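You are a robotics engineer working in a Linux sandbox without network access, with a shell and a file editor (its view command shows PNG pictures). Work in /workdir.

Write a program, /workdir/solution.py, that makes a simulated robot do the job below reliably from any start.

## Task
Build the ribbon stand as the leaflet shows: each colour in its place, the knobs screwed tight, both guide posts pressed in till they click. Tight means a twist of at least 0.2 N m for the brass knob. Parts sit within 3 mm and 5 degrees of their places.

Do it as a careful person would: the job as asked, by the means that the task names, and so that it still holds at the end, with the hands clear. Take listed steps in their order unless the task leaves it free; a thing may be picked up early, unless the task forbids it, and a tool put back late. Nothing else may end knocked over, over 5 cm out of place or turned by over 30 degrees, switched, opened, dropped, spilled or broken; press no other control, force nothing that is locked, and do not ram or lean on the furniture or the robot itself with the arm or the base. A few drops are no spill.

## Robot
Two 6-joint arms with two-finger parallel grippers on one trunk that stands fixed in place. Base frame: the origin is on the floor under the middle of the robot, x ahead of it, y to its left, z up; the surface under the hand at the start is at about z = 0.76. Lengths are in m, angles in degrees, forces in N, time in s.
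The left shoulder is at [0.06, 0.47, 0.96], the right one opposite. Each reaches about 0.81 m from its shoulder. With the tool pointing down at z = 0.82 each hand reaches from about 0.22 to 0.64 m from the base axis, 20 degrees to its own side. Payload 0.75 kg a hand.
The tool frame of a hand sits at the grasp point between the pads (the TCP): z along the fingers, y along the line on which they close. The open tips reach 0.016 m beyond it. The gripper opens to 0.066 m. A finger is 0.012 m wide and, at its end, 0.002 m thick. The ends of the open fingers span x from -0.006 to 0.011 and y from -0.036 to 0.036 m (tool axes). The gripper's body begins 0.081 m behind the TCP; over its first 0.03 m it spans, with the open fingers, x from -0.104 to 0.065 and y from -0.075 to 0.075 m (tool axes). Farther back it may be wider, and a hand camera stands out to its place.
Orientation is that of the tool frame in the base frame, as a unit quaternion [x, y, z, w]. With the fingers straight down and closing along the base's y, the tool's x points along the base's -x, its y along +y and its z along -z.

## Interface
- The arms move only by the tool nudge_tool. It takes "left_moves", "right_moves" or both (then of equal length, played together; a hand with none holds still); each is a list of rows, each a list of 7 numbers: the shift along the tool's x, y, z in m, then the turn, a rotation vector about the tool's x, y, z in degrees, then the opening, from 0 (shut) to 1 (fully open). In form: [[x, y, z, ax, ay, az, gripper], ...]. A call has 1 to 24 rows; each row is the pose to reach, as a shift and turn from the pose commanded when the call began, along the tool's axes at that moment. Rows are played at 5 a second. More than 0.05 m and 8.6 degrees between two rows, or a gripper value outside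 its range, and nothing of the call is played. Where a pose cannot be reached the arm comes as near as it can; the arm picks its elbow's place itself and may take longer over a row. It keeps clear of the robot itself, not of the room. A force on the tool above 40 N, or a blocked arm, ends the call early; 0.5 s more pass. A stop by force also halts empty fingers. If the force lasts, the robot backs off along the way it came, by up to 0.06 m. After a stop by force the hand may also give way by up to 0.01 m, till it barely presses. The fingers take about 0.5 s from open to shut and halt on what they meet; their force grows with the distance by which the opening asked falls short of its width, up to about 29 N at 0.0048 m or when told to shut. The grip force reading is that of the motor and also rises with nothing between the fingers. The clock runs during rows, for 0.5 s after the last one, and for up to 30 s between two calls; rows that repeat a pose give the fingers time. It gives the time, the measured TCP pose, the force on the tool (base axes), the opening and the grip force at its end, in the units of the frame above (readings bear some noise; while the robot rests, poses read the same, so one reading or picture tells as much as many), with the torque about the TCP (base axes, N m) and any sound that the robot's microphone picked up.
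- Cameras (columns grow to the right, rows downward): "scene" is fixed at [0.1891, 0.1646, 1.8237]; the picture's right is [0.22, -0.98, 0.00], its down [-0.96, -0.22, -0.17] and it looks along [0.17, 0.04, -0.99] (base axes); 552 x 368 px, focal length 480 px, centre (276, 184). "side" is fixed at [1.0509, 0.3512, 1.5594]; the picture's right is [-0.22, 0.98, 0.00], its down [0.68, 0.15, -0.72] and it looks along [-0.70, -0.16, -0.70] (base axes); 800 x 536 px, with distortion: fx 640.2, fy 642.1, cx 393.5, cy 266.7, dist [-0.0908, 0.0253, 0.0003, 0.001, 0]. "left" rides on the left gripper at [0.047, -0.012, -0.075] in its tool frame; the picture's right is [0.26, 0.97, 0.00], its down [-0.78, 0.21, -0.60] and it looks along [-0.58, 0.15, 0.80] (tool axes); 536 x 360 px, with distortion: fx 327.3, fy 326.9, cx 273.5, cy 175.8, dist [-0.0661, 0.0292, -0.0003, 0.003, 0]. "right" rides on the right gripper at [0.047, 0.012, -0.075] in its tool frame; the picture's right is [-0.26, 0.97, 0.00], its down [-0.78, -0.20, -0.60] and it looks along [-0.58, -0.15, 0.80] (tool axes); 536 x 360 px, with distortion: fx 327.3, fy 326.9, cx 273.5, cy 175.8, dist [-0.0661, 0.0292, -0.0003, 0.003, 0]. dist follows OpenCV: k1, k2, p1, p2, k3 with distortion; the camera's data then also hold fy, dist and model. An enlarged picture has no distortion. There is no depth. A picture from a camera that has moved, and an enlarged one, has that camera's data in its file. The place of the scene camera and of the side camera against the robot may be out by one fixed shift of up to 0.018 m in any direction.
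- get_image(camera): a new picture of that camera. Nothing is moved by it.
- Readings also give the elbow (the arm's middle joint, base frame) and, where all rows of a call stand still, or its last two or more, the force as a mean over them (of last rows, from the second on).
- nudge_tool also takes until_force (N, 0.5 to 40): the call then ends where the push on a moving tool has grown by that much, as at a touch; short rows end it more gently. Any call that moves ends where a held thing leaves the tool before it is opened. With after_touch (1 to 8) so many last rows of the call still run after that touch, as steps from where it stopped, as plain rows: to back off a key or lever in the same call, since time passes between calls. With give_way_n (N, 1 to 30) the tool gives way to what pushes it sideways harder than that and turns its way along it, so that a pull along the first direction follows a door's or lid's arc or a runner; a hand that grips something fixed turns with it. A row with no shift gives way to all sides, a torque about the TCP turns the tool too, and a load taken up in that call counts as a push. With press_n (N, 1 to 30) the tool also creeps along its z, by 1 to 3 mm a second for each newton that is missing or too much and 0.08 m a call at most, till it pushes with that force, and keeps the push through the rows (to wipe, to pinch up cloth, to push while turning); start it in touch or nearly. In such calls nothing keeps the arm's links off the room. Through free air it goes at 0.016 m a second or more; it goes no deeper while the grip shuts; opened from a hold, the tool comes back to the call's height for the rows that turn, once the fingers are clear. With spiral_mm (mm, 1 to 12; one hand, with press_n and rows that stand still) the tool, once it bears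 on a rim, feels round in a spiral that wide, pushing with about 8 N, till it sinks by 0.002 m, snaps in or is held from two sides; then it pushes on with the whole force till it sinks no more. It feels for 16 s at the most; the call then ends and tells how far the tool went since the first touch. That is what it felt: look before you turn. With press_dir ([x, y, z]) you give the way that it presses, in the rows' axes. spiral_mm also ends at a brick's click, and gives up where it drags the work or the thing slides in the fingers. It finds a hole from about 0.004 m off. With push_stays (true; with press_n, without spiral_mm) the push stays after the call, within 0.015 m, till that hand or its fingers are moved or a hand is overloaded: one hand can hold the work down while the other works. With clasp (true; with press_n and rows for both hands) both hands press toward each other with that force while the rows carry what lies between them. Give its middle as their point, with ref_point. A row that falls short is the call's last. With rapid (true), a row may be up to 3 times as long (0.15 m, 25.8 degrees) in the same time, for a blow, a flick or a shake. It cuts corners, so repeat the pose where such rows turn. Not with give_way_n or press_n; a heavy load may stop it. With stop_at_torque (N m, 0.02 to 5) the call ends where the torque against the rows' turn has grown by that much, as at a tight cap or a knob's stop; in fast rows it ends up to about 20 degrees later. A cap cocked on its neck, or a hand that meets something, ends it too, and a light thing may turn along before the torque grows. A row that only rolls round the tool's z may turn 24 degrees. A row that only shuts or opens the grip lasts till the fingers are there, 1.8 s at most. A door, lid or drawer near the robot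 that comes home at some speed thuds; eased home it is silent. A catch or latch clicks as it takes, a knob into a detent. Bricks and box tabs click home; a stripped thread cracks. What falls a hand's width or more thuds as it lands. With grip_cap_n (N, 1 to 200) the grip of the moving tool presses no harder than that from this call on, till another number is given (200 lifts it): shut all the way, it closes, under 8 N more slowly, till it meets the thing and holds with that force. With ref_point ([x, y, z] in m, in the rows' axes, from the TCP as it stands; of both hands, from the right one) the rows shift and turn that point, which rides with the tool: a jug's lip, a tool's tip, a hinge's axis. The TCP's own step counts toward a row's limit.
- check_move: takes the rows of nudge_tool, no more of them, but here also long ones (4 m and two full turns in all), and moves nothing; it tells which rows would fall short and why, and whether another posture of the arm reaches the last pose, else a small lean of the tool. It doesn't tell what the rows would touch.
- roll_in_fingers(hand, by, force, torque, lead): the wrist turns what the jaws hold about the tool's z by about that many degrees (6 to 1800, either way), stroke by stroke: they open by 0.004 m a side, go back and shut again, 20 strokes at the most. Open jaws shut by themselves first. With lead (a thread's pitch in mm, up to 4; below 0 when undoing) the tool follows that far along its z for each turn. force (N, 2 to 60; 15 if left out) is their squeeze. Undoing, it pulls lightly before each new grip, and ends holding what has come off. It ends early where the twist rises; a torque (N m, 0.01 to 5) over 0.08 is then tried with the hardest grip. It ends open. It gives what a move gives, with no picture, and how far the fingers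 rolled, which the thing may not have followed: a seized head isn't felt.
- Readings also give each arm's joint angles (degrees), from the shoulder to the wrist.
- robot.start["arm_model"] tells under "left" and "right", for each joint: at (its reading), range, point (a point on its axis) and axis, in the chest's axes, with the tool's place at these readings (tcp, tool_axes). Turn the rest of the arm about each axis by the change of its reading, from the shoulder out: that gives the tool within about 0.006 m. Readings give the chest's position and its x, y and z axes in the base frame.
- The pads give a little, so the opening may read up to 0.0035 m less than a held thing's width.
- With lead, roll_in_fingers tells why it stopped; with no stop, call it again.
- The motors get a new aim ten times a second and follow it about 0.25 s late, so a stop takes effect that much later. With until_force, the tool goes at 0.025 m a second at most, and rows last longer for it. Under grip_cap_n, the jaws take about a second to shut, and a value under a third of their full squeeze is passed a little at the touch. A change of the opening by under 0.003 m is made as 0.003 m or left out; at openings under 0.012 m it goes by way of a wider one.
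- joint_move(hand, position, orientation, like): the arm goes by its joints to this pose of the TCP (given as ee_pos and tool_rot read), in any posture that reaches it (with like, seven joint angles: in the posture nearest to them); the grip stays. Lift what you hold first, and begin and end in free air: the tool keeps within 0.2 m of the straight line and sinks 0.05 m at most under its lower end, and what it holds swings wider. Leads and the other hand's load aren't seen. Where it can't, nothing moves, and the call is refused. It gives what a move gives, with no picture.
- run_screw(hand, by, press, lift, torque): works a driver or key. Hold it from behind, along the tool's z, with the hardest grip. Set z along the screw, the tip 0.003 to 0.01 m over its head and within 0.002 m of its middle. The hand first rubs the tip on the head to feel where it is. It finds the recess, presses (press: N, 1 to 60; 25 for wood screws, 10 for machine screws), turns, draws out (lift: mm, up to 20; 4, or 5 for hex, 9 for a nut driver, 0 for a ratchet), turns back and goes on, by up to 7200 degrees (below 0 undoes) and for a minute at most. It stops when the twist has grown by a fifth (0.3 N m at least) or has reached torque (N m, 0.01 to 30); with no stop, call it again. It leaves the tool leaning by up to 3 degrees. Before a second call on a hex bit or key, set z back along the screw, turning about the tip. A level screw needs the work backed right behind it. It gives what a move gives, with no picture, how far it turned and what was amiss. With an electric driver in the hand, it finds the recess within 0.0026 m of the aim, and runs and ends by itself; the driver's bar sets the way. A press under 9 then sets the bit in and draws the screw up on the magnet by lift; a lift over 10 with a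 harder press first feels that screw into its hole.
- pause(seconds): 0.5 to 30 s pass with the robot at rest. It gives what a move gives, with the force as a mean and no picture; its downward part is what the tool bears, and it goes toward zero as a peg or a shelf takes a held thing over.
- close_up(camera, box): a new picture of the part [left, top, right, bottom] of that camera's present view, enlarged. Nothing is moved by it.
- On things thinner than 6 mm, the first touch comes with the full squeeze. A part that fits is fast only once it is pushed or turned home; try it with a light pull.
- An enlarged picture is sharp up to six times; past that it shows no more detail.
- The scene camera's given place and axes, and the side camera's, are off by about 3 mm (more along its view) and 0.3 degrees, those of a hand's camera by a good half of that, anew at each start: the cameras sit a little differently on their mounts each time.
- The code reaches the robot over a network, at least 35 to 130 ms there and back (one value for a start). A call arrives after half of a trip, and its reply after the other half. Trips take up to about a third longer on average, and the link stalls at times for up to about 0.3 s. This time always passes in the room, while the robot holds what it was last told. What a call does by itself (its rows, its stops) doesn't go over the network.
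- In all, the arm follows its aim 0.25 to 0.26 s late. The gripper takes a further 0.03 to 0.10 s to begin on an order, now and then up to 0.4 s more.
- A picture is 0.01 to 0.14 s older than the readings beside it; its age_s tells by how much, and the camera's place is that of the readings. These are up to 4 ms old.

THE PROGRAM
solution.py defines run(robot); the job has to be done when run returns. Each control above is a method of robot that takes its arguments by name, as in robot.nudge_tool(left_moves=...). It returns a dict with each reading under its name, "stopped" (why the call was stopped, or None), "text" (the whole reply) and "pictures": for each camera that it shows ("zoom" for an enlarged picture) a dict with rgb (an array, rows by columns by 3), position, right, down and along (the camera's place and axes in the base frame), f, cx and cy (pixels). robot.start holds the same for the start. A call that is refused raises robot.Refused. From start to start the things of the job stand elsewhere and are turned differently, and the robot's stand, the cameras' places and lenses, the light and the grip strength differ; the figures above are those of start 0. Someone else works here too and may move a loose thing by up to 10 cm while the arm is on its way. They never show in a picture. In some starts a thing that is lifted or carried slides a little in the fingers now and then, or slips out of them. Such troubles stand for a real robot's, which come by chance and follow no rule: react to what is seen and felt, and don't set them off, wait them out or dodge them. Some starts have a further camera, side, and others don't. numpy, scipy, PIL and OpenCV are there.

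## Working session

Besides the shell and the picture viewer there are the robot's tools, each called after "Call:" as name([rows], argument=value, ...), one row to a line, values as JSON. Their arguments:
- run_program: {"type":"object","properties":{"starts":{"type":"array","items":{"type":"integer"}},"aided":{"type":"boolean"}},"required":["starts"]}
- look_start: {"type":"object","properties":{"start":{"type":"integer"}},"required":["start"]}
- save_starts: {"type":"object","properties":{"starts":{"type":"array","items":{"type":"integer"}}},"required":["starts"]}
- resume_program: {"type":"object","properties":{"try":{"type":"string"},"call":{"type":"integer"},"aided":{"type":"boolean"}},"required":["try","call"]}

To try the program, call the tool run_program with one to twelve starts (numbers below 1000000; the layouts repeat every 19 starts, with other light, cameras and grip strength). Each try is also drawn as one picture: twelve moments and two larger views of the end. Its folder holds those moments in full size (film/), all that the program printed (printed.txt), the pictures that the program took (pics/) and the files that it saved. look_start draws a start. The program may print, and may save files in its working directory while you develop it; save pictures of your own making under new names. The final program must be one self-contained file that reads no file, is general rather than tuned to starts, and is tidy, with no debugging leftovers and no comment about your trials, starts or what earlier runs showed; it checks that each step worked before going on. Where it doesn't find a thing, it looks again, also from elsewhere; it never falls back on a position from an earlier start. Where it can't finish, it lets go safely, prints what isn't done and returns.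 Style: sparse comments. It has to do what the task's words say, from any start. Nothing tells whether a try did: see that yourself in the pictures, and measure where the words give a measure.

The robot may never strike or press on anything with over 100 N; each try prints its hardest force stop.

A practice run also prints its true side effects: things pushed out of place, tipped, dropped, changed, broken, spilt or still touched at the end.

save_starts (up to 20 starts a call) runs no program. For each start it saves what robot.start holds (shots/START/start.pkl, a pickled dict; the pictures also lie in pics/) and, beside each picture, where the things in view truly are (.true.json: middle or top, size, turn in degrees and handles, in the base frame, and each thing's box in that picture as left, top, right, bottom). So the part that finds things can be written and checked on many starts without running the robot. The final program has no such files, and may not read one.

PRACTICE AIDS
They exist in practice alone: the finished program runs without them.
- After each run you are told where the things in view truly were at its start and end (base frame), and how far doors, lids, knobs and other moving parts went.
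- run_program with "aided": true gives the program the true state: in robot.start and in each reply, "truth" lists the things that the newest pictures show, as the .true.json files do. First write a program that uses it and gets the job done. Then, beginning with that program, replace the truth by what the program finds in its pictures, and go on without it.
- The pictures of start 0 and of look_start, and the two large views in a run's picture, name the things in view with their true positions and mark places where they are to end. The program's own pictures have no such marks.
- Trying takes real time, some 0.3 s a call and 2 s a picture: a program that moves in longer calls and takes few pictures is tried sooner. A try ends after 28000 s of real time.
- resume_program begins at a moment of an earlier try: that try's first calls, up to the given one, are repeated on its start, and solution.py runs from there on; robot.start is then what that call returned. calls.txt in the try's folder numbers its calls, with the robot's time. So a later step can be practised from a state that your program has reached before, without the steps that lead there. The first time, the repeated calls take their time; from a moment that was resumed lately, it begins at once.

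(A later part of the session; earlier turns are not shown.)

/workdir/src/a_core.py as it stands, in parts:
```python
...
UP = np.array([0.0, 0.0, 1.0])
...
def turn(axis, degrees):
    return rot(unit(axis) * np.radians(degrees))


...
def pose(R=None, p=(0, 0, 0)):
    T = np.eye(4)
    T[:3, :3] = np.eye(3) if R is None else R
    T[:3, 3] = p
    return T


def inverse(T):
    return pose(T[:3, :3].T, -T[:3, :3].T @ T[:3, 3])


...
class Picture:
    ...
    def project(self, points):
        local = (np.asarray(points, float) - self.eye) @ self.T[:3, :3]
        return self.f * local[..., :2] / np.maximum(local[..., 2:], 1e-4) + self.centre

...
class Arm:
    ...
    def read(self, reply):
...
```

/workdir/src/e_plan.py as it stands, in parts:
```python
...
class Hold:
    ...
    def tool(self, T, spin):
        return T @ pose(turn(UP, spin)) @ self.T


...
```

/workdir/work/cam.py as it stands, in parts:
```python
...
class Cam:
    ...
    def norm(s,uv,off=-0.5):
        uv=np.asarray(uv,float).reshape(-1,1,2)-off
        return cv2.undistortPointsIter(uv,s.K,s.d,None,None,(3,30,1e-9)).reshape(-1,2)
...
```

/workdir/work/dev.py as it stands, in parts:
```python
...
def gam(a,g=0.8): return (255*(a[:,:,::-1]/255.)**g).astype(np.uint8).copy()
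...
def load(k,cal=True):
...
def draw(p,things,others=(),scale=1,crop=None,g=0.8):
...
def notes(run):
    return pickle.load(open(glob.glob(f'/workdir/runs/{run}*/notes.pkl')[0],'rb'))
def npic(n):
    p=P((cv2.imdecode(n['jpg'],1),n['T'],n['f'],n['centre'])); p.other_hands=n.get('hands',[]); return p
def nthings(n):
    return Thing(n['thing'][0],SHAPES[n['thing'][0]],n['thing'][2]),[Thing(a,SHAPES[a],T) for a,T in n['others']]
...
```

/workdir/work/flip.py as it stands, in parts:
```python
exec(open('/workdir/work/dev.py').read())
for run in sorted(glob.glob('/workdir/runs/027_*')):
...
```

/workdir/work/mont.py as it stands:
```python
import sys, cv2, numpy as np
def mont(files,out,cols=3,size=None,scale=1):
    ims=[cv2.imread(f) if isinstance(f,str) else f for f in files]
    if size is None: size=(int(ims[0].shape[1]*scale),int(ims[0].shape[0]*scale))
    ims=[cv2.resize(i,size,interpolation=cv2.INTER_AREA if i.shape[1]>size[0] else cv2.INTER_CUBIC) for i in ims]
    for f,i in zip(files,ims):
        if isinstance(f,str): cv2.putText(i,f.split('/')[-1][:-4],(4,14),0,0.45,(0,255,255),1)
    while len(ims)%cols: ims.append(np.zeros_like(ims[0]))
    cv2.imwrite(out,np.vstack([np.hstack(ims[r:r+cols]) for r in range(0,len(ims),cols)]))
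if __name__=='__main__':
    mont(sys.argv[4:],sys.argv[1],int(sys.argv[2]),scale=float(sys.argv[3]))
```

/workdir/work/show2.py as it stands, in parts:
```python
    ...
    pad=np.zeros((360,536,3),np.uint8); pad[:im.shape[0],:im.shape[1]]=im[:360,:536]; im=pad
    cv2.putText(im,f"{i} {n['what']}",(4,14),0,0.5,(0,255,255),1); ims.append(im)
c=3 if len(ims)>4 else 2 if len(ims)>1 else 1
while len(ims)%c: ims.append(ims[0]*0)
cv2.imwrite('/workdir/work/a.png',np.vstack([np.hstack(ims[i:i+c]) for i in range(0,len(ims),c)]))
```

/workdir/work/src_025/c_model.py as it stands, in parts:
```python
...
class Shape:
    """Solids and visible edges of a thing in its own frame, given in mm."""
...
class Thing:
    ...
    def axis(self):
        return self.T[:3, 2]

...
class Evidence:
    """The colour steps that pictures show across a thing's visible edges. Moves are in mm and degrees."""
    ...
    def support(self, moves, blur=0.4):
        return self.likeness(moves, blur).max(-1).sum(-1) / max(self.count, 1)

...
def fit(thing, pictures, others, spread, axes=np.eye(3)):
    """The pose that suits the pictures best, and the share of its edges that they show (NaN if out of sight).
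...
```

```bash
cd /workdir && cat > work/show3.py <<'E'
exec(open('/workdir/work/dev.py').read())
N=notes(sys.argv[1]); ims=[]
for i in sys.argv[3:]:
    n=N[int(i)]; p=npic(n); t,o=nthings(n)
    a=draw(p,[t],o,scale=400,crop=float(sys.argv[2]))
    far=Thing('x',t.shape,t.T); 
    c=p.project(t.middle); h=int(float(sys.argv[2])*p.f/np.linalg.norm(p.eye-t.middle)); oo=np.round(c-h).astype(int)
    b=cv2.resize(cv2.warpAffine(gam(p.rgb),np.float32([[1,0,-oo[0]],[0,1,-oo[1]]]),(2*h,2*h)),(400,400),interpolation=cv2.INTER_CUBIC)
    a=cv2.resize(a,(400,400)); cv2.putText(a,f"{i} {n['what']}",(4,14),0,0.5,(0,255,255),1); ims.append(np.vstack([a,b]))
cv2.imwrite('/workdir/work/a.png',np.hstack(ims))
E
python3 work/show3.py 027_start1923 0.032 216 217 218 222; grep -n "held guide post.*G.* w 1[45]" runs/027_*/log.txt | sed 's/runs.027_start//; s/log.txt:[0-9]*://' | cut -c1-150 | awk 'NR%2==1' | head -24
```

```text
1919/  #148 held guide post 0.72 [-0.6 -0.4  0.4] [-0.3  0.1  0. ] G [ 2.5  1.5 61. ] [-0.01 -0.02 -1.  ] w 14.3
1919/  #161 held guide post 0.78 [-0.1  0.2  1.1] [-0.2  1.   0. ] G [ 1.4 -0.2 61. ] [-0. -0. -1.] w 14.4
1920/  #150 held guide post 0.78 [ 0.1 -0.5  0.4] [ 0.4 -0.3  0. ] G [-1.1 -1.6 60.6] [ 0.02  0.01 -1.  ] w 14.3
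1923/  #217 held guide post 0.64 [1.  0.7 3.2] [-0.6  7.5  0.1] G [ 6.2  0.4 64.5] [-0.12 -0.01 -0.99] w 14.3
1923/  #220 held guide post 0.65 [ 0.2  0.  -0.3] [ 0.1  0.6 -0. ] G [ 6.3  0.5 64.9] [-0.12 -0.01 -0.99] w 14.3
1923/  #224 held guide post 0.65 [-0.2  0.  -0.1] [-0.   0.4 -0. ] G [ 6.5  0.4 64.6] [-0.13 -0.01 -0.99] w 14.5
1923/  #255 held guide post 0.70 [-1.  -0.6  1.8] [ 0.6  3.2 -0.1] G [ 7.9  0.7 66.3] [-0.18 -0.02 -0.98] w 14.3
1923/  #259 held guide post 0.68 [ 0.6  0.1 -0.7] [-0.1  0.6  0. ] G [ 9.6  0.7 65.2] [-0.2  -0.01 -0.98] w 14.3
1923/  #274 held guide post 0.79 [-0.1  0.5  0.9] [-0.5  0.5  0. ] G [ 1.7 -0.2 62.6] [ 0.  0. -1.] w 14.3
1927/  #153 held guide post 0.72 [ 0.  -0.   0.3] [-0.  -0.1  0. ] G [-0.2 -1.1 61.6] [ 0.02  0.01 -1.  ] w 14.4
1928/  #153 held guide post 0.75 [0.6 0.3 3.5] [0.1 6.2 0. ] G [ 7. -1. 66.] [-0.1   0.02 -0.99] w 14.4
1928/  #167 held guide post 0.65 [ 0.3  0.3 -0.8] [-1.7  6.8  0.2] G [ 7.7  3.9 60.5] [-0.13 -0.05 -0.99] w 14.4
1930/  #158 held guide post 0.73 [ 0.9 -0.1  0.2] [-0.   1.9  0. ] G [ 6.3  0.8 61.4] [-0.03 -0.01 -1.  ] w 14.1
1931/  #270 held guide post 0.79 [0.4 0.  4.6] [0.  6.5 0. ] G [ 6.6  0.6 66. ] [-0.11  0.   -0.99] w 14.6
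1933/  #147 held guide post 0.68 [-0.7  0.6  0.8] [-1.4  0.7 -0. ] G [ 1.1  1.1 62.2] [-0.   -0.02 -1.  ] w 14.3
1933/  #160 held guide post 0.57 [ 1.1  0.8 -0.3] [-1.9  3.4  0. ] G [ 6.   3.7 59.7] [-0.06 -0.04 -1.  ] w 14.5
1940/  #162 held guide post 0.74 [0.1 0.3 0.6] [-1.5  2.1  0. ] G [ 4.9  0.7 62.9] [-0.03 -0.02 -1.  ] w 14.3
1940/  #165 held guide post 0.80 [0.1 0.2 0.2] [-0.2  0.3  0. ] G [ 5.   0.7 63.9] [-0.04 -0.02 -1.  ] w 14.3
1940/  #179 held guide post 0.70 [-0.3 -0.4  0. ] [-1.1  1.8  0. ] G [ 5.5  1.5 61.6] [-0.04 -0.04 -1.  ] w 14.3
```

View /workdir/work/a.png

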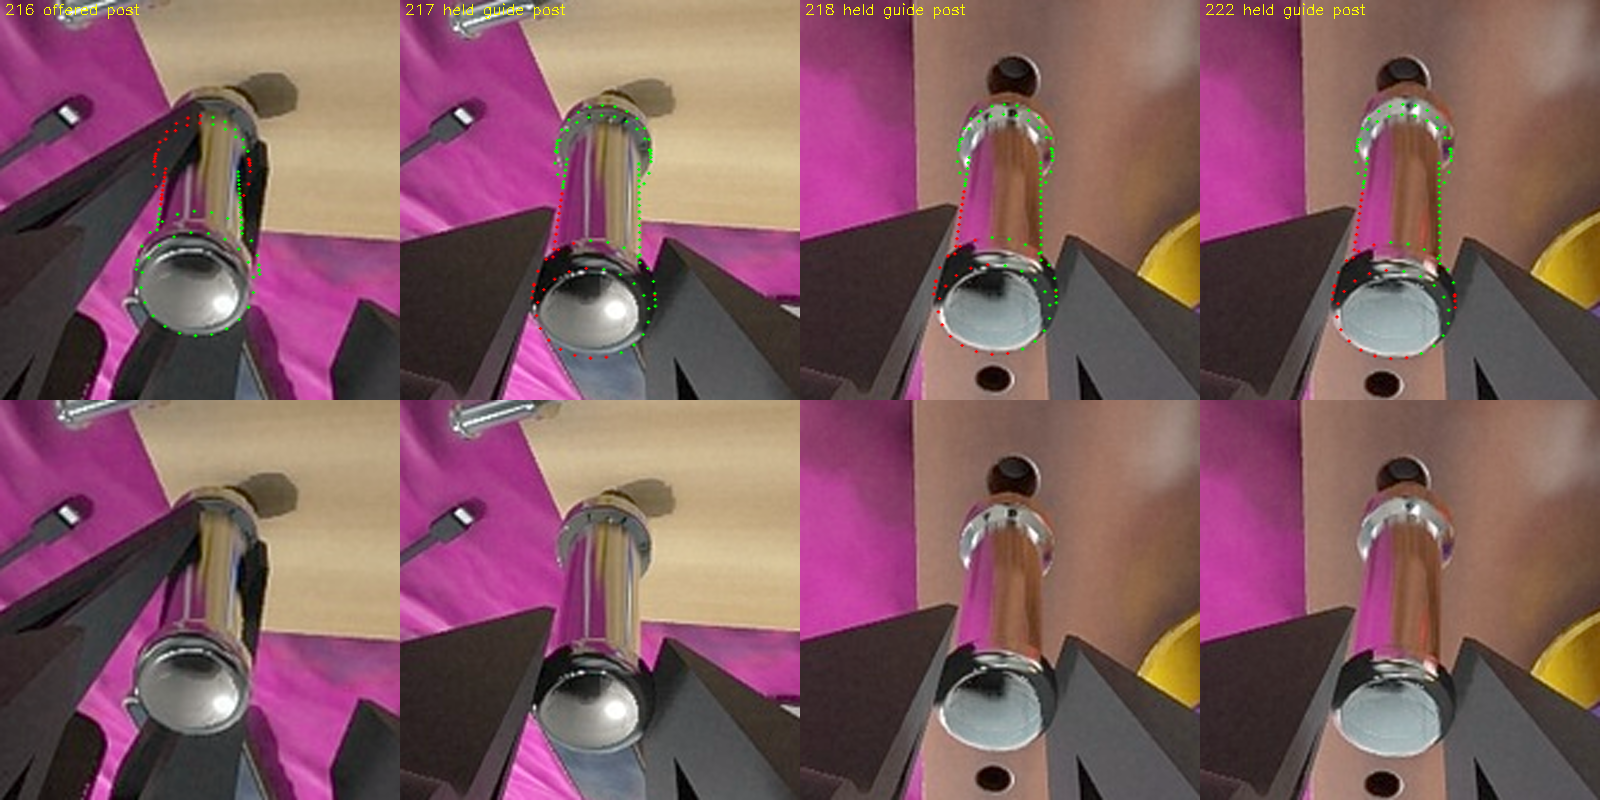

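```bash
cd /workdir && cat > work/peg.py <<'E'
exec(open('/workdir/work/dev.py').read())
PEG=Shape(rods=[(0,0,4,0.5,10)],circles=[(0,0,3.1,0)])
FLIP=pose(turn([1,0,0],180),UP*0.0673)
BODY=Shape(rods=[(0,0,8,11,15),(0,0,6,15,52),(0,0,7.9,52,56.1)])
def peg(t,p,o):
    out=[]
    for T in (t.T,t.T@FLIP):
        e=Evidence(Thing('p',PEG,T),[p],o+[Thing('b',BODY,t.T)],2.5)
        out.append((e.support(np.zeros(6),0.5),e.count))
    return out
for run in sorted(glob.glob('/workdir/runs/027_*')):
    N=notes(os.path.basename(run)); out=[]
    for i,n in enumerate(N):
        if n['thing'] and n['thing'][0]=='guide post' and n['what'].startswith('fit'):
            t,o=nthings(n); p=npic(n)
            if abs(t.axis[2])>0.5: continue
            (a,c),(b,d)=peg(t,p,o)
            if c+d>8: out.append("%d %.2f(%d)/%.2f(%d)"%(i,a,c,b,d))
            if len(out)>10: break
    print(os.path.basename(run)[-4:],'  '.join(out),flush=True)
E
OMP_NUM_THREADS=1 python3 work/peg.py; cat > work/drift.py <<'E'
import pickle,glob,numpy as np
np.set_printoptions(precision=2,suppress=True,linewidth=190)
rows=[]
for f in sorted(glob.glob('/workdir/runs/027_*/data.pkl')):
    D,L=pickle.load(open(f,'rb'))
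    for a,b in zip(D,D[1:]):
        if a[0]==b[0] and b[1]-a[1]==1 and abs(a[4][2]-b[4][2])<0.02:
            rows.append((a[3][2],b[3][2]-a[3][2],(a[3]-a[4])[2],(b[3]-b[4])[2],a[3][1],np.linalg.norm(b[5]),a[3][3]))
R=np.array(rows)
for lo in range(20,130,10):
    m=(R[:,0]>=lo)&(R[:,0]<lo+10)
    if m.sum(): print(lo,m.sum(),'drift>0.3: %.2f'%np.mean(abs(R[m,1])>0.3),'lag mean %.2f sd %.2f'%(R[m,3].mean(),R[m,3].std()),np.percentile(R[m,3],[2,98]))
E
python3 work/drift.py
```

```text
1919 85 0.77(2)/0.10(18)  102 0.62(15)/0.07(3)  115 0.56(24)/0.23(13)  116 0.54(24)/0.05(14)  129 0.00(0)/0.04(22)  142 0.44(24)/0.14(14)  143 0.52(23)/0.10(10)  155 0.54(15)/0.14(5)  156 0.58(14)/0.00(0)
1920 74 0.72(24)/0.00(0)  101 0.00(0)/0.08(14)  116 0.47(15)/0.03(24)  117 0.42(17)/0.07(24)  130 0.44(24)/0.00(0)  143 0.39(14)/0.12(9)  144 0.17(1)/0.06(26)  145 0.43(14)/0.16(1)  157 0.35(14)/0.05(23)  158 0.51(14)/0.03(1)  168 0.02(14)/0.01(24)
1923 147 0.42(22)/0.00(0)  160 0.57(18)/0.00(0)  198 0.00(0)/0.16(13)  211 0.52(13)/0.08(24)  212 0.61(14)/0.00(0)  234 0.45(24)/0.21(13)  235 0.61(23)/0.15(10)  248 0.52(14)/0.22(9)  249 0.55(14)/0.00(0)  268 0.60(15)/0.06(5)  269 0.65(14)/0.00(0)
1925 69 0.00(0)/0.24(18)  81 0.00(0)/0.25(10)  82 0.80(8)/0.10(26)
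1927 87 0.55(10)/0.09(26)  107 0.65(14)/0.11(25)  108 0.00(0)/0.66(26)  123 0.68(10)/0.14(26)  124 0.43(4)/0.55(26)  132 0.70(26)/0.00(0)  138 0.70(15)/0.02(8)  139 0.00(0)/0.41(23)  146 0.13(14)/0.52(24)  148 0.11(14)/0.00(0)  160 0.58(24)/0.07(14)
1928 76 0.00(0)/0.43(22)  100 0.29(26)/0.12(4)  147 0.63(14)/0.16(22)  148 0.87(14)/0.09(3)  161 0.44(24)/0.13(13)  162 0.61(22)/0.17(12)
1930 78 0.77(11)/0.26(4)  79 0.76(22)/0.00(0)  140 0.62(7)/0.17(24)  152 0.55(24)/0.07(14)  153 0.63(23)/0.06(10)  166 0.79(24)/0.17(13)  167 0.84(23)/0.13(10)  172 0.61(14)/0.29(23)  173 0.71(13)/0.45(7)  182 0.80(24)/0.12(13)  183 0.86(24)/0.25(10)
1931 82 0.65(26)/0.08(10)  97 0.66(26)/0.09(6)  110 0.16(1)/0.04(10)  111 0.00(0)/0.20(24)  124 0.00(0)/0.04(19)  165 0.52(24)/0.03(13)  199 0.50(24)/0.07(11)  250 0.50(24)/0.05(10)  263 0.64(14)/0.06(23)  264 0.00(0)/0.06(26)  265 0.74(14)/0.00(0)
1932 86 0.52(15)/0.02(22)  136 0.68(9)/0.00(0)  142 0.30(10)/0.10(26)
1933 102 0.74(14)/0.00(0)  115 0.78(22)/0.00(0)  128 0.63(11)/0.10(26)  140 0.58(14)/0.07(7)  141 0.30(11)/0.02(13)  142 0.54(14)/0.00(0)  154 0.76(24)/0.07(14)  155 0.72(24)/0.05(12)
1934 
1940 156 0.71(26)/0.15(9)  157 0.77(26)/0.32(4)  173 0.78(24)/0.10(14)  174 0.79(24)/0.08(10)
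30 8 drift>0.3: 0.38 lag mean 0.10 sd 0.58 [-0.88  1.05]
40 80 drift>0.3: 0.19 lag mean 0.10 sd 0.57 [-0.93  1.27]
50 207 drift>0.3: 0.08 lag mean 0.33 sd 0.39 [-0.52  1.08]
60 334 drift>0.3: 0.03 lag mean 0.20 sd 0.27 [-0.35  0.69]
70 388 drift>0.3: 0.02 lag mean 0.24 sd 0.32 [-0.74  0.71]
80 522 drift>0.3: 0.02 lag mean 0.30 sd 0.19 [-0.15  0.76]
90 480 drift>0.3: 0.01 lag mean 0.35 sd 0.24 [-0.13  0.89]
100 266 drift>0.3: 0.00 lag mean 0.29 sd 0.20 [-0.04  0.64]
110 317 drift>0.3: 0.01 lag mean 0.27 sd 0.25 [-0.38  1.01]
120 185 drift>0.3: 0.00 lag mean 0.29 sd 0.14 [-0.04  0.61]
```

```bash
cd /workdir && cat > work/held.py <<'E'
exec(open('/workdir/work/dev.py').read())
RODS=[(0, 0, 4, 0.5, 11), (0, 0, 8, 11, 15), (0, 0, 6, 15, 52), (0, 0, 7.9, 52, 56.1)]
C0=[(0, 0, 3.1, 0), (0, 0, 8, 11), (0, 0, 8, 15), (0, 0, 7.9, 52), (0, 0, 7.1, 56.8)]
M={'old':Shape(rods=RODS,circles=C0),'a':Shape(rods=RODS,circles=C0+[(0,0,6.1,15.1),(0,0,6.1,51.9)]),
   'b':Shape(rods=RODS,circles=C0+[(0,0,6.1,15.1),(0,0,8,15),(0,0,6.1,51.9)])}
ims=[]
for run in sorted(glob.glob('/workdir/runs/027_*')):
    N=notes(os.path.basename(run)); last=-9
    for i,n in enumerate(N):
        if n['what']=='held guide post' and i+1<len(N) and N[i+1]['what']=='fit base':
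            first=i-last>2; last=i
            if not first: continue
            t,o=nthings(n); p=npic(n); tool=n['hands'][0][0]; out=[]
            for k,S in M.items():
                h=Thing('g',S,t.T)
                T,s=fit(h,[p],[],[3,1,3,2,8,2],tool[:3,:3]); G=inverse(tool)@T
                out.append('%s %.2f (%.1f %.1f %.1f t%.0f)'%(k,s,*(1000*G[:3,3]),57*G[0,2]))
                if k=='a':
                    a=draw(p,[Thing('g',S,T)],[],scale=300,crop=0.028); a=cv2.resize(a,(300,300)); cv2.putText(a,f"{run[-4:]} {i}",(4,14),0,0.5,(0,255,255),1); ims.append(a)
            G=inverse(tool)@t.T
            print(run[-4:],i,'was (%.1f %.1f %.1f t%.0f)'%(*(1000*G[:3,3]),57*G[0,2]),' | '.join(out),flush=True)
while len(ims)%5: ims.append(ims[0]*0)
cv2.imwrite('/workdir/work/a.png',np.vstack([np.hstack(ims[i:i+5]) for i in range(0,len(ims),5)]))
E
OMP_NUM_THREADS=1 python3 work/held.py; grep -c "heard: snap" runs/027_*/log.txt | tr '\n' ' '
```

```text
1919 149 was (2.5 1.3 62.2 t-0) old 0.79 (1.7 1.2 64.2 t-1) | a 0.76 (1.9 1.3 64.0 t-1) | b 0.79 (1.9 1.3 64.1 t-1)
1919 162 was (1.3 -0.3 61.5 t-0) old 0.72 (0.1 -0.1 62.6 t-0) | a 0.74 (1.0 -0.2 62.9 t-1) | b 0.75 (0.8 -0.3 62.6 t-0)
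1920 151 was (-1.4 -0.4 59.8 t1) old 0.73 (-1.8 -0.1 59.7 t2) | a 0.69 (-1.9 -0.1 59.7 t2) | b 0.70 (-1.9 -0.1 59.9 t2)
1923 218 was (5.8 0.5 65.2 t-6) old 0.69 (6.0 0.7 66.6 t-8) | a 0.68 (6.0 0.7 66.2 t-8) | b 0.74 (8.3 0.5 66.5 t-11)
1923 255 was (7.9 0.7 66.3 t-10) old 0.75 (10.3 0.3 66.4 t-13) | a 0.73 (10.3 0.3 66.2 t-13) | b 0.74 (10.2 0.1 66.1 t-13)
1923 275 was (1.5 -0.3 62.9 t0) old 0.76 (-0.2 -0.0 62.8 t2) | a 0.75 (-0.3 0.1 62.8 t2) | b 0.74 (-0.2 -0.0 62.8 t2)
1927 154 was (0.6 -1.1 62.3 t1) old 0.76 (1.2 -1.3 61.8 t-1) | a 0.75 (1.1 -1.3 62.0 t-1) | b 0.76 (1.2 -1.4 62.1 t-1)
1928 154 was (7.3 -1.1 66.0 t-6) old 0.67 (7.3 -1.1 66.6 t-7) | a 0.66 (7.5 -1.0 66.2 t-7) | b 0.68 (7.5 -1.0 65.8 t-7)
1928 168 was (4.8 4.7 64.0 t-4) old 0.74 (4.6 4.8 65.1 t-4) | a 0.68 (4.7 4.8 65.0 t-4) | b 0.69 (4.9 4.8 65.4 t-5)
1930 159 was (6.3 0.7 61.4 t-2) old 0.74 (6.5 1.1 61.4 t-2) | a 0.72 (6.5 1.1 61.4 t-2) | b 0.74 (6.6 1.1 61.1 t-2)
1931 271 was (6.5 0.6 66.5 t-6) old 0.69 (6.4 0.4 67.2 t-7) | a 0.68 (6.4 0.4 67.0 t-6) | b 0.69 (6.4 0.5 67.1 t-7)
1931 284 was (5.8 2.4 60.8 t-2) old 0.74 (4.8 2.5 60.9 t-1) | a 0.71 (5.0 2.4 60.8 t-1) | b 0.73 (5.6 2.2 60.9 t-2)
1933 148 was (1.5 0.9 62.6 t-1) old 0.71 (1.8 1.0 63.4 t-1) | a 0.69 (1.1 0.9 63.4 t-1) | b 0.67 (1.9 1.0 63.4 t-1)
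1933 161 was (6.1 3.5 60.3 t-4) old 0.69 (6.3 3.6 60.2 t-4) | a 0.66 (6.2 3.6 60.2 t-4) | b 0.69 (6.3 3.6 60.0 t-4)
1940 163 was (4.7 0.5 63.7 t-2) old 0.82 (4.6 0.4 64.8 t-3) | a 0.77 (4.3 0.5 64.8 t-2) | b 0.79 (4.5 0.4 64.8 t-2)
1940 180 was (5.6 1.5 61.6 t-3) old 0.75 (5.5 1.6 62.0 t-3) | a 0.74 (5.4 1.6 61.9 t-3) | b 0.74 (5.4 1.6 61.9 t-3)
runs/027_start1919/log.txt:2 runs/027_start1920/log.txt:1 runs/027_start1923/log.txt:2 runs/027_start1925/log.txt:0 runs/027_start1927/log.txt:0 runs/027_start1928/log.txt:2 runs/027_start1930/log.txt:1 runs/027_start1931/log.txt:2 runs/027_start1932/log.txt:0 runs/027_start1933/log.txt:2 runs/027_start1934/log.txt:0 runs/027_start1940/log.txt:2 
```

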